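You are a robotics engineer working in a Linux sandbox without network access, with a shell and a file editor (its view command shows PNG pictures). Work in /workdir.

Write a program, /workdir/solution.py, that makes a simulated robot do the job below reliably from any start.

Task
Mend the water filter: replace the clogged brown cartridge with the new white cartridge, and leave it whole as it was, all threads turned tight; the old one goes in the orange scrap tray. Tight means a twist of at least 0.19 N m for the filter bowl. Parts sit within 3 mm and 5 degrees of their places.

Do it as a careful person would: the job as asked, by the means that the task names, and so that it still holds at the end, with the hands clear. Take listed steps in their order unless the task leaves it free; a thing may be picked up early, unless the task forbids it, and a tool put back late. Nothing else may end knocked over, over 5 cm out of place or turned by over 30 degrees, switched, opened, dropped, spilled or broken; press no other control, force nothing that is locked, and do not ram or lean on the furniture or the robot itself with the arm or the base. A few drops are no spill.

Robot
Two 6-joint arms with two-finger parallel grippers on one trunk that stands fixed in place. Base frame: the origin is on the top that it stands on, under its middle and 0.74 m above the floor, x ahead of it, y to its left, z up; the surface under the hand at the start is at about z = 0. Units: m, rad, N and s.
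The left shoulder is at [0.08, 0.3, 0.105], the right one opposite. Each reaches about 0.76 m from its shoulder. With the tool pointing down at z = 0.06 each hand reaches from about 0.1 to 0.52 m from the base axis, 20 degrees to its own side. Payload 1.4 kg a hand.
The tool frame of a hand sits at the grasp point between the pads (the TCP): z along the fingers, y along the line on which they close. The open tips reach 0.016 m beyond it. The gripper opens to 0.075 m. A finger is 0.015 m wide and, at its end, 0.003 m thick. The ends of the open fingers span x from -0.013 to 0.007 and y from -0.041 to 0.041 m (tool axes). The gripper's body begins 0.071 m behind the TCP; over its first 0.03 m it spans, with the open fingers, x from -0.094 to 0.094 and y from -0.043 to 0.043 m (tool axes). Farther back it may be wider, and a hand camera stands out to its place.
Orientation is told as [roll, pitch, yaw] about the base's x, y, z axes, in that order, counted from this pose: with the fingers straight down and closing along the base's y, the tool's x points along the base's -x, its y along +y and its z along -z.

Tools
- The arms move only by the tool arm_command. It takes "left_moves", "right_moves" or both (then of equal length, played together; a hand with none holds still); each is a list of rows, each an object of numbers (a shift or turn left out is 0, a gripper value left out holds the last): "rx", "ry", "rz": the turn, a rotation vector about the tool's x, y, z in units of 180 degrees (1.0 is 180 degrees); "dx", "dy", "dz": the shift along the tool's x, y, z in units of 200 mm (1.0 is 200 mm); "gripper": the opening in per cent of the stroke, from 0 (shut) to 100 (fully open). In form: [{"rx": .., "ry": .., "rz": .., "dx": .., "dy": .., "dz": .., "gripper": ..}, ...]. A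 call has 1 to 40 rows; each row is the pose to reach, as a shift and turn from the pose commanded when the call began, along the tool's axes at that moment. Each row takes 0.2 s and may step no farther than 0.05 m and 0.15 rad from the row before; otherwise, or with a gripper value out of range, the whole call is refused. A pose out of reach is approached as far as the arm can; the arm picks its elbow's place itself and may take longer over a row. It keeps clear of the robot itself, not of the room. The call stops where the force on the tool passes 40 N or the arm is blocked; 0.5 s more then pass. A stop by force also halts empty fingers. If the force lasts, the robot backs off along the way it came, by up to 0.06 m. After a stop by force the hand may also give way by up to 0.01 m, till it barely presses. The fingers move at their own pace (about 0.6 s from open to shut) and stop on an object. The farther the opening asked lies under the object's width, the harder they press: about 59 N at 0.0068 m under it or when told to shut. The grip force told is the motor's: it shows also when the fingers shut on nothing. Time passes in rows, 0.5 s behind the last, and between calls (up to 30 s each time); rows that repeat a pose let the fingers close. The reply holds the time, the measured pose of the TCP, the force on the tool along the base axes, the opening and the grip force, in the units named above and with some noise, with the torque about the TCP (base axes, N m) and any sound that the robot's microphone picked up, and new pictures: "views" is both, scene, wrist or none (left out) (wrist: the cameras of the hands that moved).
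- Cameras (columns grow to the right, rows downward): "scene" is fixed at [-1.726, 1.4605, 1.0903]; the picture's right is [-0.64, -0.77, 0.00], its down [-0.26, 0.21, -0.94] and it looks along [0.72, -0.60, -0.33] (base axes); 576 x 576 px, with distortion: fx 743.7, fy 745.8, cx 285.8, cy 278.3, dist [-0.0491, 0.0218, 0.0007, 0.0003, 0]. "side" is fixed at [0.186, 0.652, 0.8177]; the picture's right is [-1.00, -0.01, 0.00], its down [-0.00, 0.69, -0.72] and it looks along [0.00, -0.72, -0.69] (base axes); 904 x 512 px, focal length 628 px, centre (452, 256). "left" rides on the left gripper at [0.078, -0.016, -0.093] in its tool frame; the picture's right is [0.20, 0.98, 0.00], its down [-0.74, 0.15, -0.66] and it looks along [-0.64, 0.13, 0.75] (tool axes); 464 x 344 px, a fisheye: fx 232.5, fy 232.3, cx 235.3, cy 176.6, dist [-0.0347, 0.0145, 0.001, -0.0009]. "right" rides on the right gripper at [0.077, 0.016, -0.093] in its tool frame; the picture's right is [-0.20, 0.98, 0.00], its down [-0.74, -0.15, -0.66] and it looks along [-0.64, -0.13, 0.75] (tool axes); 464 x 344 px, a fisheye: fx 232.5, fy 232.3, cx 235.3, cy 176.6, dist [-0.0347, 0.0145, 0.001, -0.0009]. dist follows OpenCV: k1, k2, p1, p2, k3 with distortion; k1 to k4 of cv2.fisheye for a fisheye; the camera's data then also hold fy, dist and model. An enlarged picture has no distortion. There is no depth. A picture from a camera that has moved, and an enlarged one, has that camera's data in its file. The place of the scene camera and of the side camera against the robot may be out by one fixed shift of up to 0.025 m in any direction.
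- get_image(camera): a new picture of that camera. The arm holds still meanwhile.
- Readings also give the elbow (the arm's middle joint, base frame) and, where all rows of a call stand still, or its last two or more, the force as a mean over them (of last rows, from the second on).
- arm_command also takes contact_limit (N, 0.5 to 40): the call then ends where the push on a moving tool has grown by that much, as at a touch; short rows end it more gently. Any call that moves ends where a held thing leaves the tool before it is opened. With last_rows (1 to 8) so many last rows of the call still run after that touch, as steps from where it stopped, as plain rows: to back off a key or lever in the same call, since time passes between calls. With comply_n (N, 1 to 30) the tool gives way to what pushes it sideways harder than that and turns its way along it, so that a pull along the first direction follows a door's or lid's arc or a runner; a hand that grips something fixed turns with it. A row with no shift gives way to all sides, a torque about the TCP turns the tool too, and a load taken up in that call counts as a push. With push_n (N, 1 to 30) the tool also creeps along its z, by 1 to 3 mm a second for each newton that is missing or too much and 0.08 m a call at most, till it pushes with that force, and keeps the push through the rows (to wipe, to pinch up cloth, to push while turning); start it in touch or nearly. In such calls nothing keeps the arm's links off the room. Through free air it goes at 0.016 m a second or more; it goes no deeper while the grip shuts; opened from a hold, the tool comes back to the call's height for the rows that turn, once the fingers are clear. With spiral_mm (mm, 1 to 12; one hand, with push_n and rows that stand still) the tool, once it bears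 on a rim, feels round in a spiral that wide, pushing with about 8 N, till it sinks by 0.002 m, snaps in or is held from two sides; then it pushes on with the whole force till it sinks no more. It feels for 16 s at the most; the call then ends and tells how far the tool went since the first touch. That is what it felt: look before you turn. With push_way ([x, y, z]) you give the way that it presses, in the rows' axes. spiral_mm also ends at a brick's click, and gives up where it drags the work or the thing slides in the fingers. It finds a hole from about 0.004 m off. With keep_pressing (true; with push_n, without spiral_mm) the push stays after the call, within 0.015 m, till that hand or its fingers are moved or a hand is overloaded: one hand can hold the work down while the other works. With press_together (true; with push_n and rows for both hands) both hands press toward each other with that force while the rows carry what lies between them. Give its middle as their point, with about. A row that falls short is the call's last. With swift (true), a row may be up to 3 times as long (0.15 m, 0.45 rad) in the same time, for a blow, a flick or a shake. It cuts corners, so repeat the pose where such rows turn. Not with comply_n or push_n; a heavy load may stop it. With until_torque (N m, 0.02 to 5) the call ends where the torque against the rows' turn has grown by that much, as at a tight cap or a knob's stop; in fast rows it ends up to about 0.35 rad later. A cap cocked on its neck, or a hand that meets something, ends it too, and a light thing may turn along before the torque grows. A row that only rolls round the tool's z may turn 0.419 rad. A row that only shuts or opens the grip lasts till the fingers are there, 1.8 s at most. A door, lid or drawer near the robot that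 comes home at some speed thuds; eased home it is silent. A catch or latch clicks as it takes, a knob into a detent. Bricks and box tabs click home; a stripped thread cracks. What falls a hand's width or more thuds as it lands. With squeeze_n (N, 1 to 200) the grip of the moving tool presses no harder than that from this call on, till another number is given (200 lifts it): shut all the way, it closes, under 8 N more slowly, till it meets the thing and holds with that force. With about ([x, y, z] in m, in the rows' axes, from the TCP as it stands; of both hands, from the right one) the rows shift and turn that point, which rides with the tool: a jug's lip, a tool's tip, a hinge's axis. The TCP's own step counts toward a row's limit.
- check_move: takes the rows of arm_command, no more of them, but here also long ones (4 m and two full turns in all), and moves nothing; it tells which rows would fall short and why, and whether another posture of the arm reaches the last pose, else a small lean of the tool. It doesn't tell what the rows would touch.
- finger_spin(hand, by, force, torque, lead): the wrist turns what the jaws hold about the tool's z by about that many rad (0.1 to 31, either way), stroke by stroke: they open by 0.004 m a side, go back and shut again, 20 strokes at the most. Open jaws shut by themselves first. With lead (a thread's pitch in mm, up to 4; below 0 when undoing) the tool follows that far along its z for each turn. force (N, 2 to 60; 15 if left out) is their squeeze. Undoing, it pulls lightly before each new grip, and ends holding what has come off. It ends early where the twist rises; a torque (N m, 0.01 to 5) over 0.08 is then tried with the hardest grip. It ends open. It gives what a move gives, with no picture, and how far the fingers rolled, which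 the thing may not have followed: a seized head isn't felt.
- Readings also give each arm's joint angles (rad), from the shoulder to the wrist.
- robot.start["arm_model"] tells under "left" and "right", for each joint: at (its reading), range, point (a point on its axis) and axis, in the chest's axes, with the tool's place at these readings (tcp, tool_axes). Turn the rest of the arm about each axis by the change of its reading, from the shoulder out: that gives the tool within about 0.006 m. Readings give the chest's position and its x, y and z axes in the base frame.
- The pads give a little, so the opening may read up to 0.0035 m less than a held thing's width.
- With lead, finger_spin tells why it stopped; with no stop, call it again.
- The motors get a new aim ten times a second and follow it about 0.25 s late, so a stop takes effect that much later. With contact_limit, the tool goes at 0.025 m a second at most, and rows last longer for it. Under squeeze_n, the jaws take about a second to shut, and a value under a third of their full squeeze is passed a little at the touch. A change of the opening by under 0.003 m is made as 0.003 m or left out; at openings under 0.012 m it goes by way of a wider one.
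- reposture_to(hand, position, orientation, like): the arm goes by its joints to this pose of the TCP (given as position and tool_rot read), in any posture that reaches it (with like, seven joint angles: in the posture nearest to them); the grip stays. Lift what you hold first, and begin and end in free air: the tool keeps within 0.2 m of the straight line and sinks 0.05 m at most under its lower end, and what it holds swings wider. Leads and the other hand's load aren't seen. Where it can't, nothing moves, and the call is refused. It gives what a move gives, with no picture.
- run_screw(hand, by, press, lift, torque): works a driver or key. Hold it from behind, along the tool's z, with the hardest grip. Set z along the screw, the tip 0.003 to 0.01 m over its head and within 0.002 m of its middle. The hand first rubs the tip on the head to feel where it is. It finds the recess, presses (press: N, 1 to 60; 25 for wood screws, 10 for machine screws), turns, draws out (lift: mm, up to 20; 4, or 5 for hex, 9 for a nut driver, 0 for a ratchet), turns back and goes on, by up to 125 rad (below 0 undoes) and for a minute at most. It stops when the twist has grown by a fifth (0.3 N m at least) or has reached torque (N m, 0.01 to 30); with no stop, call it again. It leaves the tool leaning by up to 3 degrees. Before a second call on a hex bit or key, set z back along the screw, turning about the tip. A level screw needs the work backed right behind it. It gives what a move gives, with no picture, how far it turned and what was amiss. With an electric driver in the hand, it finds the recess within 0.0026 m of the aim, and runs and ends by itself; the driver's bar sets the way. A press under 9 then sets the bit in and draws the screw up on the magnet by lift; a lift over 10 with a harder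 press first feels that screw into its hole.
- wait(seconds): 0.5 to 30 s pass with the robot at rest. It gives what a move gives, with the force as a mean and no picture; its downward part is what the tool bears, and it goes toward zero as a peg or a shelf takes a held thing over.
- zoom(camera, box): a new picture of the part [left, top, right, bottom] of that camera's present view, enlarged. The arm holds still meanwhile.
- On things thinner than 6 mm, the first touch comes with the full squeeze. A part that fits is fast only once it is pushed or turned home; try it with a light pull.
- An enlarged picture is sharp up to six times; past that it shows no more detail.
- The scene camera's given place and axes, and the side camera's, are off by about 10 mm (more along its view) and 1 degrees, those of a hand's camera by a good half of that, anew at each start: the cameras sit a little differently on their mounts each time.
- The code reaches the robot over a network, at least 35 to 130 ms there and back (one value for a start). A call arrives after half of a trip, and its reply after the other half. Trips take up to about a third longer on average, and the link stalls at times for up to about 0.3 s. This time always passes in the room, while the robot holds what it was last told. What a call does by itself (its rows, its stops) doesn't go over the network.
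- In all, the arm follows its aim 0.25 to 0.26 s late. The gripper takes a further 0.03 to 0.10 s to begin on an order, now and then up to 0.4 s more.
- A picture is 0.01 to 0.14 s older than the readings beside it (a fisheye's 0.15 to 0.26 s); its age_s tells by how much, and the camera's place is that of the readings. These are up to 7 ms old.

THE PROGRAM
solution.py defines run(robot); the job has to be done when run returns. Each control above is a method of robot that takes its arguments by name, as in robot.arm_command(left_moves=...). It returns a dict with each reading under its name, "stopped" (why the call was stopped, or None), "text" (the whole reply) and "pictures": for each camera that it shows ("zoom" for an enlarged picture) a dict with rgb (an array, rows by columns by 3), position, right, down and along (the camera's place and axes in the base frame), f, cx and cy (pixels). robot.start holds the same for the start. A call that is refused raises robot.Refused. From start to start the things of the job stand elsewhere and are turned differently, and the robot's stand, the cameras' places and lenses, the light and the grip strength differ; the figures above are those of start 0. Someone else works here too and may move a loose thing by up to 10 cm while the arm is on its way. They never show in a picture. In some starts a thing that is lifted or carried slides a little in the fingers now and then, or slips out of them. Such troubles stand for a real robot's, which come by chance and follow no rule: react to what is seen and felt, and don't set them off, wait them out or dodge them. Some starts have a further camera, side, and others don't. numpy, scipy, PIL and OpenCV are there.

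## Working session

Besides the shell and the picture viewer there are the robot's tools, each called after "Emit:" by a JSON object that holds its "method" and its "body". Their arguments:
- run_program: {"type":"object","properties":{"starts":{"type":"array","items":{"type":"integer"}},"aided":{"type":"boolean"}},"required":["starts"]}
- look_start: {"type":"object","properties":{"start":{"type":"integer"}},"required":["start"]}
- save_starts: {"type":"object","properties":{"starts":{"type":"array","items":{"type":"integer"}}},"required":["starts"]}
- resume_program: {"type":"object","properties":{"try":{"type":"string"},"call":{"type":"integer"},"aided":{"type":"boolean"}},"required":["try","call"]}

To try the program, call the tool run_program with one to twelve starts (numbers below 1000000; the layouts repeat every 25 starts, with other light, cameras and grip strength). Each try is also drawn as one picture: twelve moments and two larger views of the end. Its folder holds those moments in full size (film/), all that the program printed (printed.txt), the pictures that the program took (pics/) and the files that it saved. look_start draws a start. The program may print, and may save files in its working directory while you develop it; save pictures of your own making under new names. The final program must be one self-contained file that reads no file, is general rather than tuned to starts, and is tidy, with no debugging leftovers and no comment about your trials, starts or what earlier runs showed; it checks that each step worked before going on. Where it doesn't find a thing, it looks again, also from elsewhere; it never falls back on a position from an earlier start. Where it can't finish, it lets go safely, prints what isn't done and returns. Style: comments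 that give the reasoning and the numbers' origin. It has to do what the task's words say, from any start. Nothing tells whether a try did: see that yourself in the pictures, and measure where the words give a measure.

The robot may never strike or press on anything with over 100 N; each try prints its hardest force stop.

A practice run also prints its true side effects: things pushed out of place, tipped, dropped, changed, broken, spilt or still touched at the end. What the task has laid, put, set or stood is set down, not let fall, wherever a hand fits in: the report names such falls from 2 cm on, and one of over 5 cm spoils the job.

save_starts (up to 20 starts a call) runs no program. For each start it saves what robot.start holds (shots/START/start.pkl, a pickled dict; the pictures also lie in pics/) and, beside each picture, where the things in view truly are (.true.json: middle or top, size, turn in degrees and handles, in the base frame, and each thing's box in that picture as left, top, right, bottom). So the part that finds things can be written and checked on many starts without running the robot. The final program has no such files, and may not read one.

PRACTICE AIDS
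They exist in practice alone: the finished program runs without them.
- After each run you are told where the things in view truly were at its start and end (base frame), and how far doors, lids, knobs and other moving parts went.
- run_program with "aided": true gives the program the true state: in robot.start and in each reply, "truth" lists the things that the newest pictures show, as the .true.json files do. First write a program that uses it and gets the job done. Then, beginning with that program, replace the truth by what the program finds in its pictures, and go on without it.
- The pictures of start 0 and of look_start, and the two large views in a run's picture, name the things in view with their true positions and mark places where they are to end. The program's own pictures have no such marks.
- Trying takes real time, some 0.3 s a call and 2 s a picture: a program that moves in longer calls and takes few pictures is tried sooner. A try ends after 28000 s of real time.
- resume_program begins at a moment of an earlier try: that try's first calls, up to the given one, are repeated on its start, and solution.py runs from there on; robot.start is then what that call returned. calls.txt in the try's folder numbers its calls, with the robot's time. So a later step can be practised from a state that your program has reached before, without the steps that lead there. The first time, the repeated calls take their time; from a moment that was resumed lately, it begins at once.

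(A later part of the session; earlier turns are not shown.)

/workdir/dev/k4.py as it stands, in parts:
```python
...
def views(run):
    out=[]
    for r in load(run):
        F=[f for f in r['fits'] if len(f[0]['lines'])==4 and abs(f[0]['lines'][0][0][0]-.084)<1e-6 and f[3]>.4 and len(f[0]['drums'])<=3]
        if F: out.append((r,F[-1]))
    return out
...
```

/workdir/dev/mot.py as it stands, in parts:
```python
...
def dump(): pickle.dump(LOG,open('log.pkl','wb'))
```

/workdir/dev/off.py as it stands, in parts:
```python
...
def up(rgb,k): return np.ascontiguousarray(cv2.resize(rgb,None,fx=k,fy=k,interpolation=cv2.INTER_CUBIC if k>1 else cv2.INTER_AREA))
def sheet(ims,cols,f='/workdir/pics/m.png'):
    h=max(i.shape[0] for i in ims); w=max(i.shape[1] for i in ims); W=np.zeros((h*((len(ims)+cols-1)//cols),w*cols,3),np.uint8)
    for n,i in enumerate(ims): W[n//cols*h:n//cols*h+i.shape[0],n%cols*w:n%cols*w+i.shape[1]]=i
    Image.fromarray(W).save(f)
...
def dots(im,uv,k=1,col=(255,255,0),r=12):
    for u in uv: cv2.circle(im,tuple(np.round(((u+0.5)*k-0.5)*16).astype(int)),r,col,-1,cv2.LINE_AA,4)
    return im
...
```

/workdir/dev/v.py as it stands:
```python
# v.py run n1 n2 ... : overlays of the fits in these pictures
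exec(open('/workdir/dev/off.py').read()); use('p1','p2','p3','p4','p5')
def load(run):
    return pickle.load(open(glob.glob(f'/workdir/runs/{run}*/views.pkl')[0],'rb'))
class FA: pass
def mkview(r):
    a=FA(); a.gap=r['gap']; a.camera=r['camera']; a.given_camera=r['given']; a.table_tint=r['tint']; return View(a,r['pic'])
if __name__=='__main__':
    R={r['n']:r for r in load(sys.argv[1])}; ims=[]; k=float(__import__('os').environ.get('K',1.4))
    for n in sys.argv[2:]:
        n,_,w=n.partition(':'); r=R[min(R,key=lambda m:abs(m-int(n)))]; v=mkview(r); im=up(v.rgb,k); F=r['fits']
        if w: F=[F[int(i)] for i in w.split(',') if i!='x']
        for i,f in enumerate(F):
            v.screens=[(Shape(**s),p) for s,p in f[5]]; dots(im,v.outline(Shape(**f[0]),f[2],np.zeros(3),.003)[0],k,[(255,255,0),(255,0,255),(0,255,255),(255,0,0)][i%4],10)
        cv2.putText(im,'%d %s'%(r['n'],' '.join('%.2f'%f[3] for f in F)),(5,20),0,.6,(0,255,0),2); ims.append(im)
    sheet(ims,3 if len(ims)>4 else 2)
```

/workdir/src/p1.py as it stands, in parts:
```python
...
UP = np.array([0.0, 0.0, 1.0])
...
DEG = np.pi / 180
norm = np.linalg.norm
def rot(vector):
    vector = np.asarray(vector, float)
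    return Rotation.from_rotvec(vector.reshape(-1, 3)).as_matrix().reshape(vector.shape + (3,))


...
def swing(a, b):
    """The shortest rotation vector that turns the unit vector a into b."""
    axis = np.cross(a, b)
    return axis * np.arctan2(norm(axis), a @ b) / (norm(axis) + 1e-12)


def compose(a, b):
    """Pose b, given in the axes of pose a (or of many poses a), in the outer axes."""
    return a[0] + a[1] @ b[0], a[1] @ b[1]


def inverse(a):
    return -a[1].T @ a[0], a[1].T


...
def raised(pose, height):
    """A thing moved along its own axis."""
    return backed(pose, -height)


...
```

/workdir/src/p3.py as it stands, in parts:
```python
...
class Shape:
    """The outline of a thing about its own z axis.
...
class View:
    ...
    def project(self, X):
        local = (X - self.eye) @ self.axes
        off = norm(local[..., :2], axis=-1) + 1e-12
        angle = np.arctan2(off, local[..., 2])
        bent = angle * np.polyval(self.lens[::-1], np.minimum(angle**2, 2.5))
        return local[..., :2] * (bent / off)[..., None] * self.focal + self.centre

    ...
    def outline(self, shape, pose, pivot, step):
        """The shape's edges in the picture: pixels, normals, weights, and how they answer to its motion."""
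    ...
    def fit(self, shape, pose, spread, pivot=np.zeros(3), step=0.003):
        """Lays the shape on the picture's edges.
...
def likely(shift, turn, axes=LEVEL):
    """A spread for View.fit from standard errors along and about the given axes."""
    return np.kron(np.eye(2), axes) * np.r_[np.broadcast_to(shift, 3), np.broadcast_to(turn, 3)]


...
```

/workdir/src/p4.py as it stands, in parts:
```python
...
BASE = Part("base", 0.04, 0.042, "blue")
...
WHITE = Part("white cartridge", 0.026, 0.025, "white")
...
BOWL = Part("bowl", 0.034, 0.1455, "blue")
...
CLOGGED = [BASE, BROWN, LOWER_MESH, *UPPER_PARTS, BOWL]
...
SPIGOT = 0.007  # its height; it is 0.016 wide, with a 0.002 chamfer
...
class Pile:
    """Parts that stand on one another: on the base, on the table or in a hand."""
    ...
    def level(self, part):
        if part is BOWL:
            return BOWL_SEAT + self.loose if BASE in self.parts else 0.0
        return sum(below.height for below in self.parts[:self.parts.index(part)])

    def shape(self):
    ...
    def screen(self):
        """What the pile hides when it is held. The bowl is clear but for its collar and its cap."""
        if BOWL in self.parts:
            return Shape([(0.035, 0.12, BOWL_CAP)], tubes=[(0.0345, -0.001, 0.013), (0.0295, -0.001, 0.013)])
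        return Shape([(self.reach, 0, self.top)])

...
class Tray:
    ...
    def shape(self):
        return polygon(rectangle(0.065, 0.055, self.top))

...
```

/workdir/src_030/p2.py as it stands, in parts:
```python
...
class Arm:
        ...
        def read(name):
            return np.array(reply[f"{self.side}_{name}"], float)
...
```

```bash
cd /workdir && cat > dev/pr.py <<'EOF'
# press: true against estimated offset at the last hover pictures
import re,sys,os
runs=sys.argv[1:]
exec(open('/workdir/dev/v.py').read().split("if __name__")[0])
np.set_printoptions(precision=1,suppress=True,linewidth=200)
out=[]
for d in sorted(sum([glob.glob('/workdir/runs/%s*'%r) for r in runs],[])):
    if not os.path.exists(d+'/views.pkl'): continue
    L=open(d+'/dev.txt').read().split('\n'); V={r['n']:r for r in pickle.load(open(d+'/views.pkl','rb'))}
    for i,l in enumerate(L):
        if '> stack' in l: n0=int(l.split()[0])
        if '> press' in l:
            n=int(l.split()[0]); ms=[m for m in sorted(V) if n0<m<n]; nx=min([m for m in V if m>n])
            res=[m for m in L[i:] if '< parting' in m]; res=res[0].split('parting')[1][:4] if res else '?'
            for m in ms[-1:]:
                r=V[m]; F=r['fits']; v=mkview(r)
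                if len(F)<3: continue
                mesh=F[0][2] if F[1][3]<=F[0][3]+.06 else F[1][2]; white=F[-1][2]
                est=compose(inverse(raised(white,.025)),mesh); out_=v.tool[1][:,0]*[1,1,0]; out_/=norm(out_); side=np.cross(UP,out_)
                e=white[1]@est[0]
                s='%s %d %s est rad %.1f side %.1f z %.1f  lean %s'%(os.path.basename(d),m,res,e@out_*1e3,e@side*1e3,est[0][2]*1e3,white[1][:2,2]/DEG)
                T=r['truth'] or []
                w=[t for t in T if t['name'].startswith('white') and 'centre' in t]; 
                if w:
                    w=np.array(w[0]['centre']); ms_=[t for t in T if 'mesh' in t['name'] and 'centre' in t and norm(np.array(t['centre'])-w)<.06]
                    if ms_:
                        t=np.array(ms_[0]['centre'])-w; s+='  | true rad %.1f side %.1f z %.1f tilt %s'%(t@out_*1e3,t@side*1e3,t[2]*1e3-17.5,ms_[0]['tilt'])
                print(s)
            out.append(dict(run=os.path.basename(d),views=[V[m] for m in ms+[nx]]))
pickle.dump(out,open('/workdir/dev/pr.pkl','wb'))
EOF
python3 dev/pr.py 028 029 030 031; python3 - <<'EOF'
import pickle
V=pickle.load(open('/workdir/runs/031_start67/views.pkl','rb'))
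print(V[60]['truth'][:2])
EOF
```

```text
029_start25 499  whi est rad -0.2 side 0.2 z 10.1  lean [-1.   1.8]  | true rad 1.7 side 1.0 z 13.5 tilt 1
029_start31 320  whi est rad 0.6 side -0.0 z 11.8  lean [0.1 2.1]  | true rad 2.0 side -0.1 z 15.5 tilt 0
029_start33 331 ? est rad 0.6 side 0.8 z 12.1  lean [-1.5 -0.5]  | true rad 1.0 side 0.1 z 14.5 tilt 0
029_start34 472  whi est rad -0.3 side -0.5 z 12.7  lean [3.1 2. ]
030_start28 504 ? est rad 0.5 side -0.6 z 11.4  lean [ 1.6 -2.9]
030_start35 696  whi est rad 0.4 side -0.9 z 12.0  lean [0.8 0.8]  | true rad 3.9 side -0.8 z 17.5 tilt 2
030_start36 358  whi est rad -0.6 side 0.0 z 10.2  lean [ 1.6 -2.4]  | true rad 1.9 side 0.7 z 14.5 tilt 0
030_start37 356  whi est rad 0.2 side 0.4 z 12.7  lean [ 1.4 -1.4]
030_start38 421  whi est rad -0.9 side 0.2 z 9.9  lean [2.1 1.8]
030_start39 447  whi est rad -0.4 side -0.3 z 12.9  lean [2.1 0.8]  | true rad 2.2 side 0.6 z 18.5 tilt 1
030_start44 506  low est rad -0.0 side -0.6 z 9.9  lean [0.8 0.9]  | true rad 3.6 side -0.2 z 14.5 tilt 1
030_start44 550  low est rad -0.8 side 0.2 z 10.5  lean [0.7 1. ]  | true rad 2.8 side 0.3 z 15.5 tilt 0
030_start44 594  low est rad 0.6 side 0.6 z 12.3  lean [0.1 0.6]  | true rad 3.5 side 1.0 z 17.5 tilt 1
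030_start44 639  whi est rad -0.3 side -0.6 z 12.5  lean [-0.3  0.9]  | true rad 3.6 side -0.3 z 18.5 tilt 1
030_start47 391  whi est rad 0.4 side -0.6 z 10.7  lean [-1.3  3. ]  | true rad 1.4 side -0.1 z 14.5 tilt 1
030_start51 325  low est rad -0.6 side -0.6 z 12.0  lean [1.1 2.2]  | true rad 2.8 side 0.0 z 18.5 tilt 1
030_start51 374  low est rad -1.0 side -0.7 z 11.3  lean [0.8 2.6]  | true rad 3.0 side -0.9 z 18.5 tilt 2
030_start51 420  whi est rad -0.8 side -0.7 z 11.4  lean [0.7 2.5]  | true rad 3.0 side -0.9 z 17.5 tilt 2
031_start28 471  whi est rad 1.5 side 0.1 z 12.1  lean [ 1.2 -3. ]  | true rad 0.2 side 1.0 z 12.5 tilt 0
031_start54 345  whi est rad -0.1 side 0.2 z 11.6  lean [-1.3  1.8]  | true rad -0.6 side 1.3 z 14.5 tilt 0
031_start55 405  whi est rad 0.6 side -0.1 z 11.4  lean [-0.3 -0.2]
031_start65 353  whi est rad 0.1 side -0.2 z 12.3  lean [0.1 2.8]  | true rad 1.9 side 0.5 z 16.5 tilt 0
031_start67 366  whi est rad 0.5 side 0.2 z 11.6  lean [-1.2  1.4]  | true rad 2.2 side 0.6 z 15.5 tilt 1
031_start68 361  whi est rad -0.0 side -1.3 z 10.7  lean [4.2 2.7]  | true rad 3.6 side 0.3 z 15.5 tilt 1
031_start70 434  whi est rad 0.1 side -0.3 z 10.4  lean [-0.1  0.8]  | true rad 2.2 side 0.5 z 14.5 tilt 0
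031_start71 403  whi est rad 0.6 side -0.4 z 10.6  lean [-2.2 -2.6]  | true rad 3.6 side -0.1 z 17.5 tilt 1
031_start73 355  whi est rad 0.9 side 0.7 z 12.1  lean [-1.   0.2]
031_start74 362  whi est rad -0.7 side -0.4 z 10.8  lean [0.1 0.5]
031_start77 324  whi est rad 0.5 side 0.6 z 12.8  lean [ 0.6 -2. ]
[{'name': 'white cartridge', 'centre': [0.018, -0.152, 0.016], 'size': [0.052, 0.052, 0.032], 'yaw': 46.0, 'tilt': 0, 'foot_top_z': [0.0, 0.032]}, {'name': 'mesh screen', 'centre': [0.165, -0.071, 0.076], 'size': [0.055, 0.055, 0.017], 'yaw': -90.0, 'tilt': 0, 'foot_top_z': [0.067, 0.084]}]
```

```bash
cd /workdir && cat > dev/pr2.py <<'EOF'
import sys
sys.argv=sys.argv[:1]
exec(open('/workdir/dev/v.py').read().split("if __name__")[0])
np.set_printoptions(precision=1,suppress=True,linewidth=200)
for o in pickle.load(open('/workdir/dev/pr.pkl','rb')):
    s=o['run']
    for r in o['views'][:-1]:
        F=r['fits']; v=mkview(r); T=r['truth'] or []
        w=[t for t in T if t['name'].startswith('white') and 'centre' in t]
        if len(F)<3 or not w: continue
        w=np.array(w[0]['centre']); ms_=[t for t in T if 'mesh' in t['name'] and 'centre' in t and norm((np.array(t['centre'])-w)[:2])<.03]
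        if not ms_: continue
        mesh=F[0][2] if F[1][3]<=F[0][3]+.06 else F[1][2]; white=F[-1][2]
        lev=rot(swing(white[1][:,2],UP)); e=lev@(mesh[0]+.0085*mesh[1][:,2]-white[0]-.016*white[1][:,2]); out_=v.tool[1][:,0]*[1,1,0]; out_/=norm(out_)
        t=np.array(ms_[0]['centre'])-w; inh=compose(inverse(v.tool),mesh)[0]
        s+=' | h%.0f err %.1f %.1f (%.1f %.1f)'%(t[2]*1e3-17.5,(t-e)@out_*1e3,(t-e)[2]*1e3,inh[0]*1e3,inh[2]*1e3)
    if '|' in s: print(s[:230])
EOF
python3 dev/pr2.py
```

```text
029_start25 | h42 err 3.0 1.0 (2.7 17.3) | h46 err 2.6 2.2 (2.6 17.3) | h14 err 2.2 3.4 (2.8 17.2)
029_start31 | h42 err 1.6 0.1 (1.7 19.6) | h42 err 1.1 0.7 (1.5 19.7) | h14 err 0.9 0.8 (1.7 19.7) | h10 err 0.8 2.1 (1.6 19.7) | h14 err 1.9 2.9 (1.7 19.7) | h14 err 2.1 3.0 (1.7 19.7) | h16 err 1.9 3.7 (1.8 19.6)
029_start33 | h42 err 0.9 1.3 (0.7 18.5) | h46 err 1.6 1.8 (0.6 18.6) | h16 err 0.1 3.0 (0.9 18.4) | h16 err 1.2 3.5 (1.0 18.3) | h12 err 0.8 2.3 (1.0 18.2) | h14 err 0.3 2.4 (0.9 18.4)
030_start35 | h46 err 3.6 2.6 (1.3 19.0) | h44 err 3.1 2.0 (1.2 19.1) | h14 err 3.6 4.2 (1.4 19.0) | h16 err 3.5 4.9 (1.6 18.9) | h17 err 3.0 5.5 (1.4 19.0) | h17 err 3.7 5.5 (1.3 19.1)
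030_start36 | h46 err 1.6 1.3 (2.7 19.2) | h44 err 1.3 2.1 (2.6 19.3) | h14 err 1.3 4.0 (2.7 19.5) | h14 err 2.0 4.3 (2.8 19.3)
030_start39 | h42 err 3.0 2.5 (5.9 19.9) | h48 err 4.3 2.3 (6.0 19.8) | h48 err 3.2 2.7 (6.0 19.8) | h14 err 1.5 4.4 (6.2 19.8) | h16 err 2.8 5.8 (6.2 19.8) | h17 err 3.3 6.0 (6.2 19.7) | h18 err 2.6 5.6 (6.2 19.8)
030_start44 | h46 err 2.5 1.4 (1.5 18.9) | h46 err 2.5 2.0 (1.4 19.0) | h14 err 2.3 4.1 (1.6 18.8) | h14 err 3.4 4.6 (1.6 18.8)
030_start44 | h46 err 2.9 2.0 (2.3 18.6) | h46 err 4.4 2.7 (2.3 18.7) | h16 err 1.9 4.7 (2.6 18.3) | h16 err 3.4 5.0 (2.7 18.2)
030_start44 | h44 err 5.0 2.5 (1.3 18.9) | h46 err 4.7 2.6 (1.2 19.0) | h14 err 2.0 5.1 (1.6 18.7) | h16 err 3.4 6.3 (1.5 18.8) | h17 err 2.8 5.2 (1.5 18.8)
030_start44 | h44 err 5.7 3.2 (0.9 18.9) | h48 err 4.5 3.7 (0.8 18.9) | h14 err 3.7 5.2 (1.0 18.7) | h17 err 3.8 6.6 (1.1 18.7) | h18 err 3.8 6.0 (1.1 18.6)
030_start47 | h40 err 1.5 1.7 (3.0 17.5) | h46 err 1.3 1.6 (3.1 17.5) | h14 err 1.0 3.8 (3.3 17.1) | h14 err 1.5 3.8 (3.3 17.1)
030_start51 | h46 err 3.3 2.4 (1.1 18.6) | h48 err 2.9 3.1 (1.2 18.2) | h14 err 2.6 5.8 (1.4 18.5) | h16 err 4.0 7.0 (1.3 18.6) | h20 err 3.7 5.0 (1.2 18.6) | h18 err 2.1 6.3 (1.3 18.6) | h20 err 2.5 6.3 (1.3 18.5) | h18 err 2.8 6
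030_start51 | h50 err 5.8 2.2 (2.5 17.4) | h42 err 4.1 1.0 (2.2 17.9) | h12 err 2.1 4.0 (2.4 18.0) | h16 err 2.2 5.0 (2.5 18.0) | h16 err 3.7 6.1 (2.4 18.1) | h18 err 3.6 7.2 (2.3 18.2)
030_start51 | h48 err 4.3 1.5 (2.1 17.0) | h44 err 3.8 1.6 (2.1 17.2) | h14 err 2.9 4.5 (2.3 17.4) | h16 err 2.8 5.5 (2.4 17.2) | h17 err 3.4 6.1 (2.3 17.3)
031_start28 | h42 err 0.2 -0.4 (2.4 20.2) | h44 err 0.6 0.7 (2.4 20.2) | h12 err -0.6 0.4 (2.7 20.1)
031_start54 | h44 err 1.0 -0.2 (3.4 18.0) | h44 err 2.4 0.5 (3.3 18.1) | h14 err -0.1 2.9 (3.5 18.2)
031_start65 | h40 err 1.4 1.2 (3.4 17.2) | h46 err 2.6 1.5 (3.4 17.2) | h46 err 2.6 1.9 (3.4 17.3) | h14 err 1.9 4.3 (3.5 17.4) | h16 err 2.7 4.1 (3.5 17.4) | h16 err 2.0 4.2 (3.4 17.4)
031_start67 | h42 err 3.4 2.7 (1.3 19.5) | h46 err 3.1 2.9 (1.3 19.6) | h16 err 1.7 4.4 (1.4 19.5) | h16 err 2.0 3.9 (1.4 19.4)
031_start68 | h48 err 2.4 1.9 (2.7 18.9) | h44 err 1.5 1.9 (2.7 18.8) | h14 err 2.2 3.8 (2.9 18.8) | h20 err 2.8 4.8 (3.0 18.9) | h17 err 2.3 4.9 (2.9 19.0) | h16 err 3.7 4.8 (2.8 19.1)
031_start70 | h44 err 2.5 1.2 (3.2 18.9) | h46 err 2.2 1.7 (3.1 19.0) | h14 err 1.2 4.3 (3.3 18.9) | h14 err 2.2 4.1 (3.3 19.0)
031_start71 | h44 err 2.3 2.8 (0.9 19.4) | h48 err 2.7 3.7 (0.8 19.6) | h16 err 1.9 4.2 (1.2 19.5) | h14 err 2.6 5.5 (1.3 19.4) | h17 err 3.6 6.9 (1.2 19.7)
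```

```bash
cd /workdir && cat > dev/pr3.py <<'EOF'
import sys
A=sys.argv[1:]; sys.argv=sys.argv[:1]
exec(open('/workdir/dev/v.py').read().split("if __name__")[0])
ims=[];k=5
for o in pickle.load(open('/workdir/dev/pr.pkl','rb')):
    if not any(a in o['run'] for a in A): continue
    A=[a for a in A if a not in o['run']]
    for r in (o['views'][1],o['views'][-2]):
        F=r['fits']; v=mkview(r); mesh=F[0][2]; white=F[-1][2]
        im=up(v.rgb,k); raw=im.copy()
        dots(im,v.outline(Shape(**F[0][0]),mesh,np.zeros(3),.003)[0],k,(255,0,255),20)
        v.screens=[(Shape(**s),p) for s,p in F[-1][5]]
        dots(im,v.outline(Shape(**F[-1][0]),white,np.zeros(3),.003)[0],k,(0,255,255),20)
        c=(v.project((mesh[0]+white[0])/2+.008*UP)*k).astype(int)
        ims.append(im[max(c[1]-400,0):c[1]+400,c[0]-330:c[0]+330])
sheet(ims,3)
EOF
python3 dev/pr3.py 030_start44 030_start51 031_start28
```

```text
(no output)
```

View /workdir/pics/m.png

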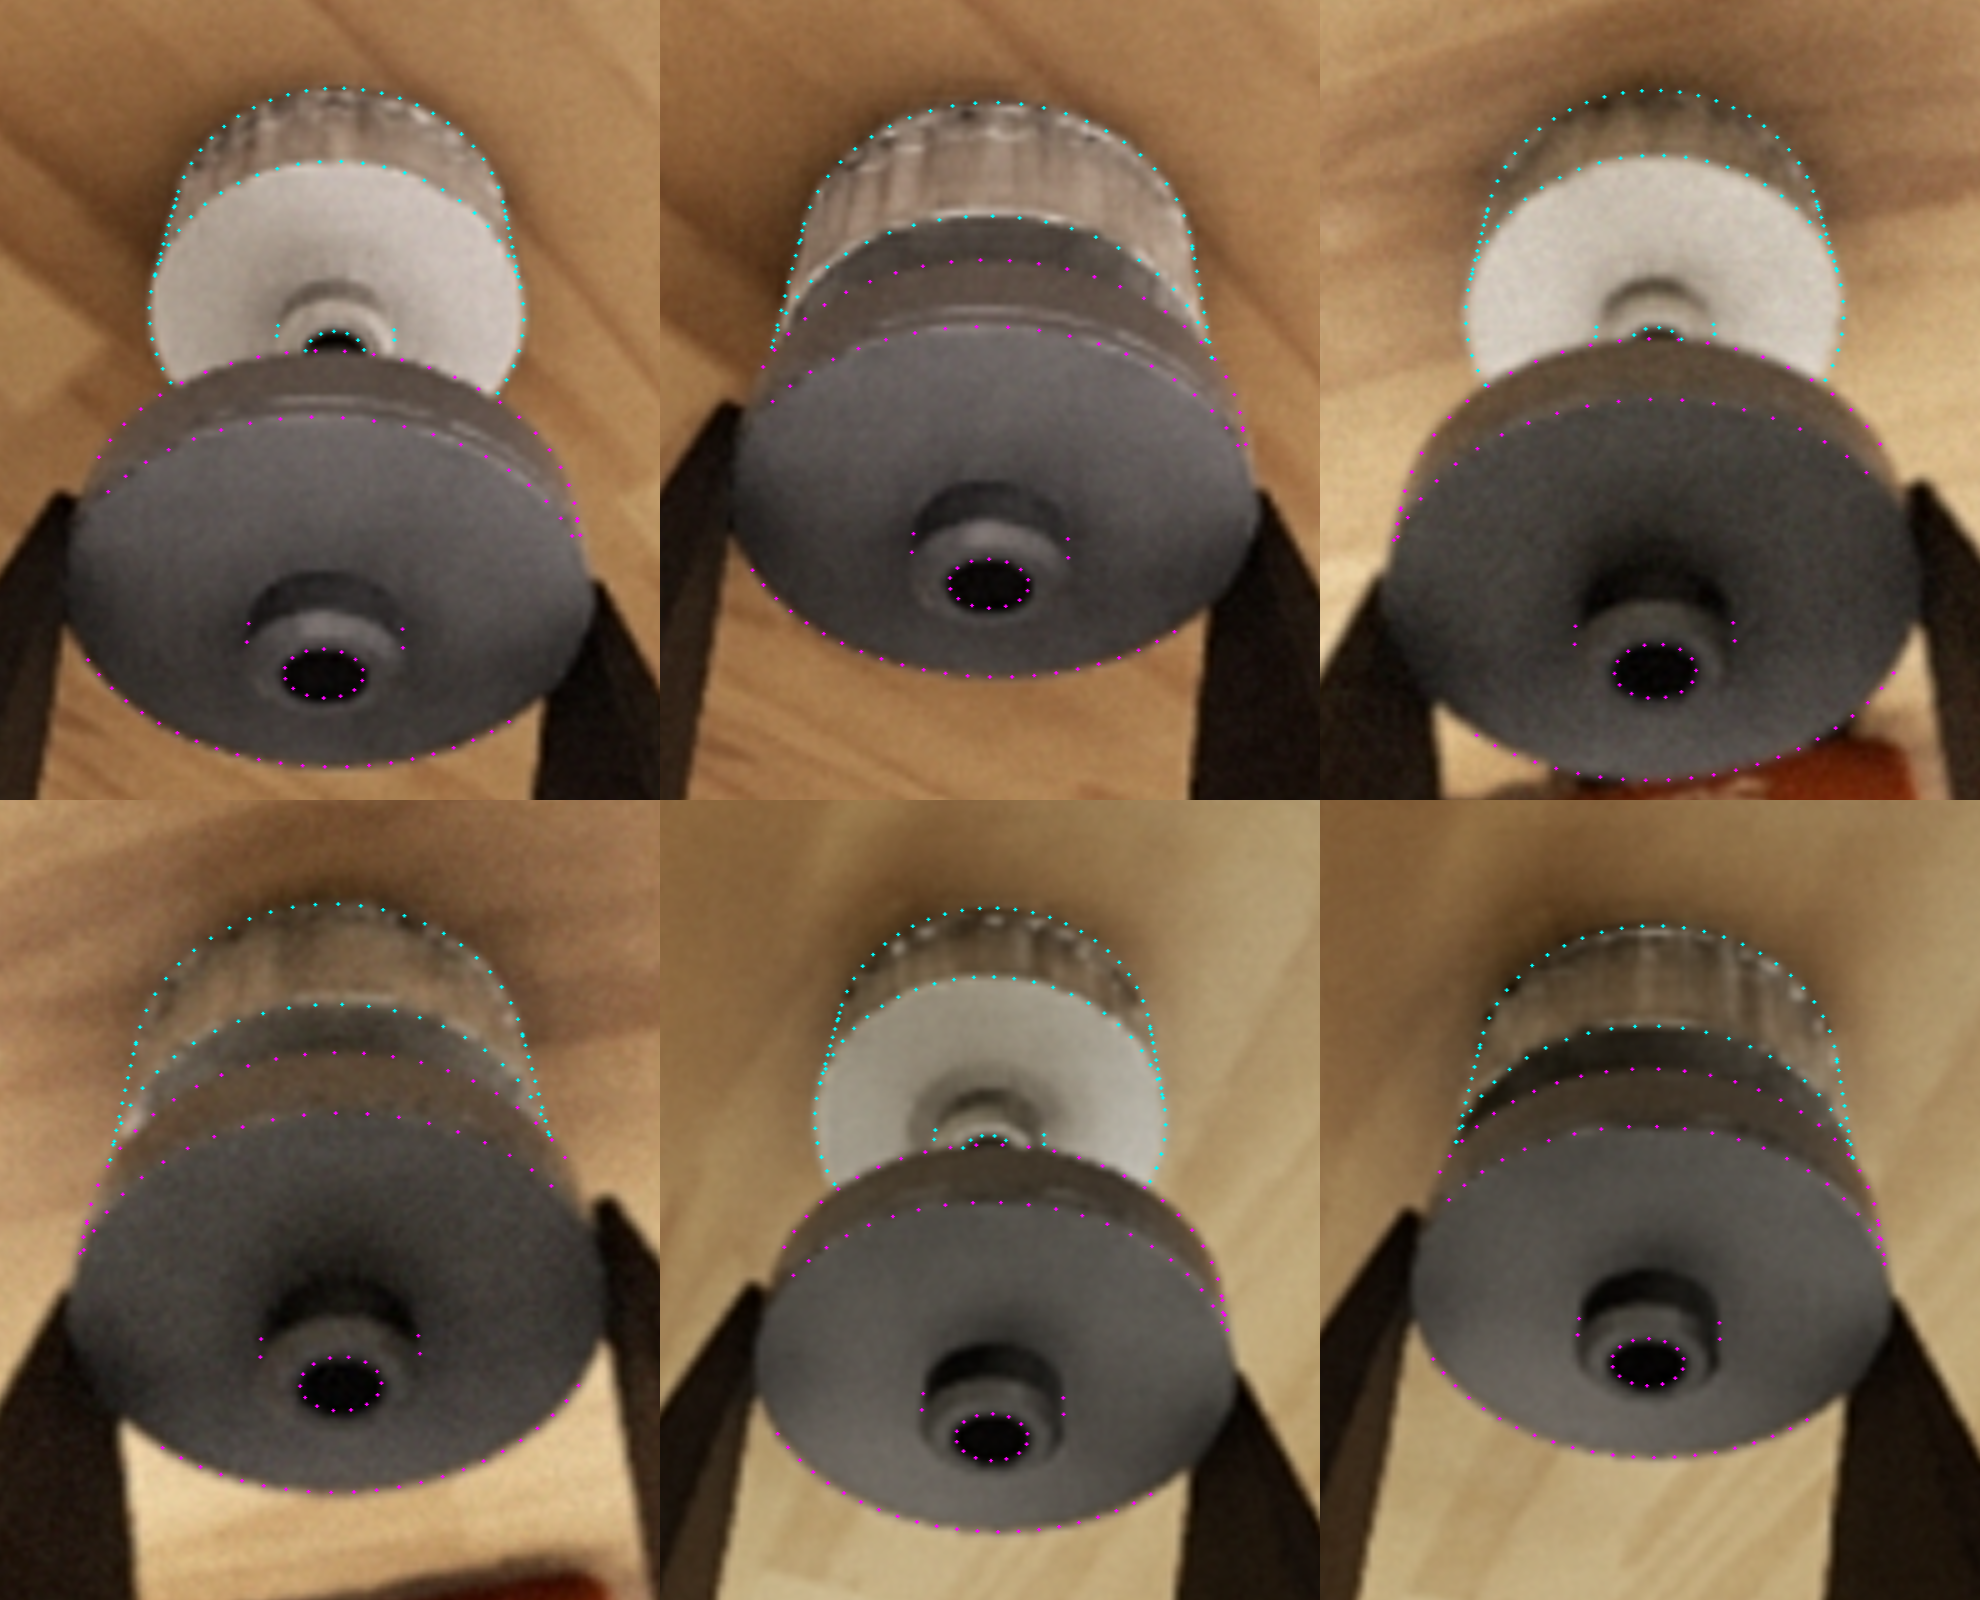

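```bash
cd /workdir && cat > dev/pr4.py <<'EOF'
import sys
sys.argv=sys.argv[:1]
exec(open('/workdir/dev/v.py').read().split("if __name__")[0])
np.set_printoptions(precision=1,suppress=True,linewidth=200)
S=[]
for o in pickle.load(open('/workdir/dev/pr.pkl','rb')):
    for r in o['views'][:-1]:
        F=r['fits']; T=r['truth'] or []
        w=[t for t in T if t['name'].startswith('white') and 'centre' in t]
        if len(F)<3 or not w: continue
        w=np.array(w[0]['centre']); ms_=[t for t in T if 'mesh' in t['name'] and 'centre' in t and norm((np.array(t['centre'])-w)[:2])<.03]
        if ms_: S.append((o['run'],mkview(r),F,np.array(ms_[0]['centre'])-w))
def shp(h,rb,rt,rw,R,zb=0,extra=Shape()):
    return Shape([(R,0,h)],[(x,z) for x,z in((rb,zb),(rt,h)) if x],[(rw,0,h)] if rw else [])+Shape([(0.008, 0, 0.006)], [(0.004, SPIGOT)], [(0.008, 0, 0.005)]).raised(h)+extra
def test(name,W,M):
    E=[]
    for run,v,F,t in S:
        v.screens=[]; mesh=F[0][2]
        if M is not None:
            for _ in range(2): mesh=v.fit(M,mesh,F[0][6],*F[0][7]).pose
        v.screens=[(Shape([(.0275,0,.01)]),mesh)]; white=F[-1][2]
        for _ in range(2): white=v.fit(W,white,likely(.003,.012),.0125*UP).pose
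        lev=rot(swing(white[1][:,2],UP)); e=lev@(mesh[0]+.0085*mesh[1][:,2]-white[0]-.016*white[1][:,2]); out_=v.tool[1][:,0]*[1,1,0]; out_/=norm(out_)
        E.append([t[2]>.045,(t-e)@out_*1e3,(t-e)@np.cross(UP,out_)*1e3,(t-e)[2]*1e3])
    E=np.array(E); far=E[:,0]>0
    print('%-28s far'%name,E[far,1:].mean(0),E[far,1:].std(0),' near',E[~far,1:].mean(0),E[~far,1:].std(0),flush=True)
if __name__=='__main__':
    print(len(S))
    test('base',shp(.025,.026,.026,.026,.026),None)
    test('no bottom',shp(.025,0,.026,.026,.026),None)
    test('no wall',shp(.025,.026,.026,0,.026),None)
    test('top only',shp(.025,0,.026,0,.026),None)
    test('.0265',shp(.025,.0265,.0265,.0265,.026),None)
    test('bottom .027',shp(.025,.027,.026,.026,.026),None)
    test('mesh top .027',shp(.025,.026,.026,.026,.026),shp(.01,.0275,.027,.0275,.027))
    test('mesh bot .027',shp(.025,.026,.026,.026,.026),shp(.01,.027,.0275,.0275,.027))
EOF
time python3 dev/pr4.py
```

```text
105
base                         far [2.7 0.2 1.9] [1.  0.7 0.9]  near [2.3 0.2 4.7] [1.  0.6 1.4]
no bottom                    far [2.7 0.2 1.8] [1.  0.7 0.9]  near [2.1 0.2 4.5] [1.  0.5 1.4]
no wall                      far [2.7 0.2 2. ] [1.1 0.7 0.9]  near [2.5 0.2 5.1] [1.1 0.6 1.6]
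top only                     far [2.7 0.2 1.9] [1.  0.7 0.9]  near [1.9 0.2 4.7] [1.5 0.6 1.7]
.0265                        far [ 1.1  0.  -0.3] [1.1 0.6 0.9]  near [0.9 0.  3.3] [1.  0.5 1.4]
bottom .027                  far [2.6 0.3 1. ] [1.1 0.8 1. ]  near [1.1 0.  2.9] [1.1 0.5 1.4]
mesh top .027                far [2.6 0.2 1.6] [1.1 0.7 0.8]  near [2.  0.1 4.2] [1.1 0.6 1.4]
mesh bot .027                far [1.9 0.1 1.3] [1.1 0.7 0.9]  near [1.5 0.1 4.1] [1.1 0.6 1.5]
real	0m53.124s
user	1m39.284s
sys	0m5.190s
```

```bash
cd /workdir && cat > dev/pr5.py <<'EOF'
exec(open('/workdir/dev/pr4.py').read().split("if __name__=='__main__':\n    print(len")[0])
W0=shp(.025,.026,.026,.026,.026)
test('mesh same',W0,shp(.01,.0275,.0275,.0275,.0275))
test('mesh .027',W0,shp(.01,.027,.027,.027,.027))
test('mesh .0265',W0,shp(.01,.0265,.0265,.0265,.0265))
test('mesh .027 w.0263',shp(.025,.0263,.0263,.0263,.026),shp(.01,.027,.027,.027,.027))
test('mesh .027 wb.027',shp(.025,.027,.026,.0263,.026),shp(.01,.027,.027,.027,.027))
test('w.0268',shp(.025,.0268,.0268,.0268,.026),None)
test('w b.0273 t.0264',shp(.025,.0273,.0264,.0267,.026),None)
test('w b.027 t.0265',shp(.025,.027,.0265,.0268,.026),None)
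test('w zb -1',shp(.025,.0265,.0265,.0265,.026,-.001),None)
test('w zb -2',shp(.025,.0265,.0265,.0265,.026,-.002),None)
EOF
time python3 dev/pr5.py
```

```text
mesh same                    far [2.8 0.3 2. ] [1.1 0.7 0.9]  near [2.3 0.2 4.7] [1.  0.6 1.4]
mesh .027                    far [1.6 0.1 0.9] [1.1 0.7 0.9]  near [1.1 0.  3.6] [1.1 0.6 1.5]
mesh .0265                   far [ 0.4 -0.  -0.1] [1.1 0.7 1. ]  near [ 0.  -0.   2.7] [1.1 0.5 1.5]
mesh .027 w.0263             far [ 0.6 -0.  -0.4] [1.1 0.7 0.9]  near [ 0.3 -0.   2.7] [1.1 0.5 1.5]
mesh .027 wb.027             far [ 1.3  0.1 -0.4] [1.1 0.7 1. ]  near [-0.4 -0.1  1.1] [1.1 0.5 1.3]
w.0268                       far [ 0.1 -0.1 -1.6] [1.1 0.6 0.9]  near [ 0.2 -0.   2.5] [1.1 0.5 1.5]
w b.0273 t.0264              far [ 1.2  0.1 -1.1] [1.1 0.7 1. ]  near [-0.2 -0.1  1.4] [1.  0.5 1.2]
w b.027 t.0265               far [ 0.9  0.  -1.2] [1.1 0.7 0.9]  near [ 0.  -0.1  1.8] [1.  0.5 1.3]
w zb -1                      far [ 1.2  0.  -0.4] [1.  0.7 0.9]  near [0.9 0.  3.3] [1.  0.5 1.3]
w zb -2                      far [ 1.3  0.  -0.5] [1.1 0.7 0.9]  near [0.8 0.  3.3] [1.1 0.5 1.4]
real	1m35.964s
user	3m0.157s
sys	0m8.687s
```

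```bash
cd /workdir && cat > dev/st.py <<'EOF'
# all stacking views: true minus estimated offset, refitted with the present shapes
import re,sys,os
A=sys.argv[1:]; sys.argv=sys.argv[:1]
exec(open('/workdir/dev/v.py').read().split("if __name__")[0])
np.set_printoptions(precision=1,suppress=True,linewidth=200)
NAME=dict(whi='white',res='resin',low='mesh',bow='filter bowl')
def collect(runs):
  S=[]
  for d in sorted(sum([glob.glob('/workdir/runs/%s*'%r) for r in runs],[])):
    if not os.path.exists(d+'/views.pkl') or '031_start74' in d: continue
    L=open(d+'/dev.txt').read().split('\n'); V={r['n']:r for r in pickle.load(open(d+'/views.pkl','rb'))}; on=None
    for i,l in enumerate(L):
        if ' STEP ' in l: piles=eval(l.split('STEP')[1].split('] [')[0]+']'); held=eval('['+l.split('] [')[1]); on=None
        if '> stack' in l:
            load=held[0 if 'left' in l else 1].split('+'); tg=[p for p in piles if p.startswith('bas' if 'filter' in l else 'whi')][0].split('+'); on=1
        if '> withdraw' in l or '> press' in l: on=None
        if on and '<- follow' in l:
            r=V[int(l.split()[0])]; F=r['fits']; T=[t for t in r['truth'] or [] if 'centre' in t]
            if len(F)!=3 or not T: continue
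            v=mkview(r); lp=F[0][2] if F[1][3]<=F[0][3]+.06 else F[1][2]
            c=[t for t in T if NAME[load[0]] in t['name'] and norm(np.array(t['centre'])-lp[0])<.1]
            if not c: continue
            c=min(c,key=lambda t:norm(np.array(t['centre'])-lp[0])); foot=np.array(c['centre'])-c['size'][2]/2*UP
            if load[0]=='bow': foot=np.array(c['centre'])-.0728*UP
            if tg[0]=='bas':
                T0=[t for m in sorted(V)[:20] for t in V[m]['truth'] or [] if 'bowl' in t['name'] and 'centre' in t]
                if not T0: continue
                base=np.array(T0[0]['centre'])*[1,1,0]
            else:
                w=[t for t in T if 'white' in t['name']]
                if not w: continue
                base=np.array(w[0]['centre'])*[1,1,0]
            S.append((os.path.basename(d),r['n'],load,tg,{k:x for k,x in r.items() if k!='fits'},lp,F[2][2],foot-base,F[0][6],F[0][7],c['tilt']))
  return S
def test(name,S,kinds=None):
    P={p.name[:3]:p for p in CLOGGED+[WHITE]}; E={}
    for run,n,load,tg,r,lp,tp,t,spread,a,tilt in S:
        if kinds and load[0] not in kinds: continue
        v=mkview(r); ld=Pile([P[p] for p in load]); g=Pile([P[p] for p in tg])
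        for _ in range(2): lp=v.fit(ld.shape(),lp,spread,*a).pose
        v.screens=[(ld.screen(),lp)]
        for _ in range(2): tp=v.fit(g.shape(),tp,likely(.003,.012),g.pivot).pose
        lev=rot(swing(tp[1][:,2],UP)); h=.0728 if load[0]=='bow' else (ld.parts[0].height+.007)/2
        e=lev@(lp[0]+h*lp[1][:,2]-tp[0])-h*UP; out_=v.tool[1][:,0]*[1,1,0]; out_/=norm(out_)
        gap=t[2]-Pile(g.parts+ld.parts).level(ld.parts[0])
        E.setdefault((load[0],'far' if gap>(.1 if load[0]=='bow' else .028) else 'near' if gap>.005 else 'home'),[]).append([(t-e)@out_*1e3,(t-e)@np.cross(UP,out_)*1e3,(t-e)[2]*1e3])
    print(name)
    for k in sorted(E): e=np.array(E[k]); print('  ',k,len(e),e.mean(0),e.std(0),flush=True)
if __name__=='__main__':
    S=collect(['029','030','031']); pickle.dump(S,open('/workdir/dev/st.pkl','wb'))
    test('base',S)
EOF
time python3 dev/st.py
```

```text
base
   ('bow', 'far') 72 [-1.7 -0.  -0.5] [4.2 2.6 7.3]
   ('bow', 'home') 17 [ 0.4 -0.   0.2] [1.4 1.  0.5]
   ('bow', 'near') 128 [ 0.  -0.1  0.7] [3.  1.7 3.1]
   ('low', 'far') 23 [2.8 0.3 2.3] [1.  0.5 0.8]
   ('low', 'near') 61 [2.3 0.2 4.7] [1.  0.6 1.4]
   ('res', 'far') 15 [ 0.1 -0.  -1.1] [0.8 1.4 0.9]
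   ('res', 'home') 14 [-0.5 -0.3  0.2] [1.8 0.5 0.9]
   ('res', 'near') 57 [-0.7  0.1 -0.2] [1.3 0.9 1.2]
   ('whi', 'far') 14 [ 0.1 -0.1  1.4] [0.7 0.5 1.4]
   ('whi', 'home') 17 [ 0.2 -0.   0.5] [0.6 0.5 0.8]
   ('whi', 'near') 67 [0.1 0.1 0.8] [0.8 0.6 1.1]
real	1m57.780s
user	3m42.538s
sys	0m2.616s
```

```bash
cd /workdir && cat > dev/pa2.py <<'EOF'
import sys
sys.argv=sys.argv[:1]
exec(open('/workdir/dev/v.py').read().split("if __name__")[0])
P={p.name[:3]:p for p in CLOGGED+[WHITE]}
R=[]
for o in pickle.load(open('/workdir/dev/pa.pkl','rb')):
    v=mkview(o['r']); pile=Pile([P[p] for p in o['pile']]); S0=[(Shape(**s),p) for s,p in o['screens']]
    def ev(parts,pose):
        s=v.fit(Pile(parts).shape(),pose,likely(.002,.015),Pile(parts).pivot); return s.match,s.length
    H={}
    for k,part in enumerate(pile.parts):
        if part is BOWL or part is not BASE and BOWL not in pile.parts:
            ld=Pile(pile.parts[k:],compose(v.tool,raised(o['whole'],pile.level(part)))); v.screens=S0[:]
            a=ev(ld.parts,ld.pose); v.screens=S0+[(ld.screen(),ld.pose)]
            H[part.name[:3]]=(a,ev(pile.parts[:k],o['seen']) if k else (0,0))
    v.screens=S0; H['Non']=((0,0),ev(pile.parts,o['seen']))
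    R.append((o['run'],o['n'],o['pile'],o['first'],o['res'],H))
pickle.dump(R,open('/workdir/dev/pa2.pkl','wb'))
EOF
time python3 dev/pa2.py; cat > dev/pa3.py <<'EOF'
import pickle,numpy as np,collections
R=pickle.load(open('/workdir/dev/pa2.pkl','rb')); G=collections.defaultdict(list)
lab={('031_start74',399):'low',('031_start67',443):'res',('026_start1',226):'res'}
for run,n,pile,first,res,H in R:
    t=lab.get((run,n),res); sc={k:sum((m-.45)*L for m,L in h) for k,h in H.items()}
    o=max((k for k in sc if k!=t),key=sc.get); mg=sc[t]-sc[o]
    G['+'.join(pile),first,t].append((mg,H[t][0][0],sc[t]-sc['Non']))
    if mg<.02 or t!=first: print(run,n,'+'.join(pile),first,t,'vs',o,'%.3f'%mg,{k:' '.join('%.2f/%.2f'%x for x in H[k]) for k in {t,o,first}})
for k,g in G.items(): g=np.array(g); print(k,len(g),'margin min/med %.3f %.3f'%(g[:,0].min(),np.median(g[:,0])),'match min/med %.2f %.2f'%(g[:,1].min(),np.median(g[:,1])),'vs none min %.3f'%g[:,2].min())
EOF
python3 dev/pa3.py
```

```text
026_start1 168 bas+bro+low+res+upp+car+str+bow bow bow vs Non -0.095 {'bow': '0.37/0.52 0.32/1.07', 'Non': '0.00/0.00 0.28/0.54'}
026_start1 226 bas+bro+low+res+upp+car+str res res vs upp -0.049 {'upp': '0.39/0.52 0.69/0.88', 'res': '0.34/0.62 0.71/0.74'}
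026_start3 294 bas+bro+low+res+upp+car+str+bow bow bow vs Non -0.094 {'bow': '0.49/0.37 0.25/0.95', 'Non': '0.00/0.00 0.29/0.52'}
026_start3 352 bas+bro+low+res+upp+car+str res res vs Non -0.002 {'Non': '0.00/0.00 0.62/1.15', 'res': '0.48/0.57 0.76/0.57'}
026_start3 452 bas+bro+low bro bro vs low -0.042 {'bro': '0.39/0.37 0.56/1.07', 'low': '0.41/0.30 0.58/1.15'}
026_start3 546 whi+low whi whi vs Non -0.008 {'Non': '0.00/0.00 0.28/0.24', 'whi': '0.32/0.37 0.00/0.00'}
026_start3 592 res+upp+car+str res res vs car -0.111 {'car': '0.59/0.20 0.81/0.16', 'res': '0.39/0.45 0.00/0.00'}
026_start6 172 bas+bro+low+res+upp+car+str+bow bow bow vs Non -0.134 {'bow': '0.34/0.45 0.28/0.92', 'Non': '0.00/0.00 0.30/0.49'}
026_start6 273 bas+bro+low+res+upp+car+str res res vs Non -0.038 {'Non': '0.00/0.00 0.53/1.16', 'res': '0.35/0.63 0.70/0.50'}
026_start6 310 bas+bro+low bro low vs bro 0.012 {'bro': '0.37/0.37 0.48/0.94', 'low': '0.45/0.29 0.46/1.01'}
026_start7 184 bas+bro+low+res+upp+car+str+bow bow bow vs Non -0.124 {'bow': '0.31/0.46 0.30/1.02', 'Non': '0.00/0.00 0.27/0.50'}
026_start7 264 bas+bro+low+res+upp+car+str res res vs Non -0.121 {'Non': '0.00/0.00 0.57/1.18', 'res': '0.27/0.63 0.72/0.49'}
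026_start7 349 bas+bro+low bro bro vs Non -0.023 {'bro': '0.39/0.37 0.47/0.98', 'Non': '0.00/0.00 0.47/1.03'}
026_start7 468 whi+low whi whi vs Non -0.017 {'Non': '0.00/0.00 0.36/0.23', 'whi': '0.35/0.37 0.00/0.00'}
026_start7 512 res+upp+car+str res res vs car -0.105 {'car': '0.67/0.21 0.60/0.16', 'res': '0.38/0.47 0.00/0.00'}
029_start25 439 bro+low bro bro vs low 0.002 {'bro': '0.74/0.31 0.00/0.00', 'low': '0.81/0.21 0.51/0.18'}
030_start35 776 res+upp+car+str res Non vs car 0.011 {'car': '0.40/0.15 0.39/0.32', 'Non': '0.00/0.00 0.42/0.42', 'res': '0.37/0.33 0.00/0.00'}
030_start37 451 res+upp+car+str res res vs upp 0.014 {'upp': '0.92/0.23 0.44/0.28', 'res': '0.85/0.30 0.00/0.00'}
030_start39 381 bro+low bro bro vs low 0.017 {'bro': '0.69/0.31 0.00/0.00', 'low': '0.76/0.22 0.39/0.18'}
030_start44 537 whi+low whi low vs whi 0.021 {'low': '0.77/0.22 0.52/0.19', 'whi': '0.64/0.31 0.00/0.00'}
030_start44 582 whi+low whi low vs whi 0.040 {'low': '0.57/0.22 0.58/0.18', 'whi': '0.48/0.30 0.00/0.00'}
030_start44 627 whi+low whi low vs whi 0.027 {'low': '0.56/0.21 0.56/0.19', 'whi': '0.50/0.30 0.00/0.00'}
030_start47 424 whi+low whi whi vs low 0.006 {'low': '0.88/0.22 0.53/0.18', 'whi': '0.82/0.31 0.00/0.00'}
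030_start51 360 whi+low whi low vs whi 0.025 {'low': '0.75/0.22 0.58/0.18', 'whi': '0.66/0.30 0.00/0.00'}
030_start51 408 whi+low whi low vs whi 0.056 {'low': '0.86/0.22 0.61/0.18', 'whi': '0.66/0.30 0.00/0.00'}
030_start51 455 whi+low whi whi vs low 0.011 {'low': '0.87/0.22 0.51/0.18', 'whi': '0.82/0.31 0.00/0.00'}
031_start28 497 whi+low whi whi vs low 0.016 {'low': '0.86/0.22 0.46/0.18', 'whi': '0.80/0.31 0.00/0.00'}
031_start54 385 whi+low whi whi vs low 0.005 {'low': '0.87/0.23 0.52/0.18', 'whi': '0.81/0.31 0.00/0.00'}
031_start54 421 res+upp+car+str res res vs upp 0.020 {'upp': '0.87/0.22 0.45/0.28', 'res': '0.85/0.29 0.00/0.00'}
031_start65 397 whi+low whi whi vs low 0.020 {'low': '0.89/0.22 0.43/0.18', 'whi': '0.82/0.31 0.00/0.00'}
031_start67 443 res+upp+car+str res res vs upp -0.001 {'upp': '0.87/0.26 0.39/0.25', 'res': '0.79/0.29 0.00/0.00'}
031_start68 401 whi+low whi whi vs low 0.006 {'low': '0.79/0.21 0.56/0.18', 'whi': '0.77/0.30 0.00/0.00'}
031_start74 399 whi+low whi low vs whi 0.001 {'low': '0.82/0.21 0.48/0.20', 'whi': '0.73/0.30 0.00/0.00'}
031_start74 437 res+upp+car+str res Non vs car 0.104 {'car': '0.29/0.17 0.58/0.33', 'Non': '0.00/0.00 0.73/0.43', 'res': '0.42/0.29 0.00/0.00'}
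031_start77 266 bas+bro+low bro bro vs low 0.019 {'bro': '0.75/0.31 0.71/0.72', 'low': '0.79/0.22 0.66/0.91'}
031_start77 401 res+upp+car+str res res vs upp 0.008 {'upp': '0.86/0.23 0.43/0.27', 'res': '0.77/0.29 0.00/0.00'}
('bas+bro+low+res+upp+car+str+bow', 'bow', 'bow') 30 margin min/med -0.134 0.248 match min/med 0.31 0.75 vs none min -0.134
('bas+bro+low+res+upp+car+str', 'res', 'res') 29 margin min/med -0.121 0.079 match min/med 0.27 0.81 vs none min -0.121
('bas+bro+low', 'bro', 'bro') 27 margin min/med -0.042 0.074 match min/med 0.39 0.84 vs none min -0.023
('whi+low', 'whi', 'whi') 24 margin min/med -0.017 0.030 match min/med 0.32 0.81 vs none min -0.017
('res+upp+car+str', 'res', 'res') 24 margin min/med -0.111 0.037 match min/med 0.38 0.81 vs none min -0.085
('bas+bro+low', 'bro', 'low') 1 margin min/med 0.012 0.012 match min/med 0.45 0.45 vs none min 0.013
('whi', 'whi', 'whi') 10 margin min/med 0.070 0.105 match min/med 0.67 0.85 vs none min 0.070
('bro+low', 'bro', 'bro') 2 margin min/med 0.002 0.010 match min/med 0.69 0.72 vs none min 0.095
('bow', 'bow', 'bow') 21 margin min/med 0.111 0.167 match min/med 0.67 0.75 vs none min 0.111
('res+upp+car+str', 'res', 'Non') 2 margin min/med 0.011 0.058 match min/med 0.00 0.00 vs none min 0.000
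('whi+low', 'whi', 'low') 6 margin min/med 0.001 0.026 match min/med 0.56 0.76 vs none min 0.065
real	0m53.509s
user	1m43.375s
sys	0m2.223s
```

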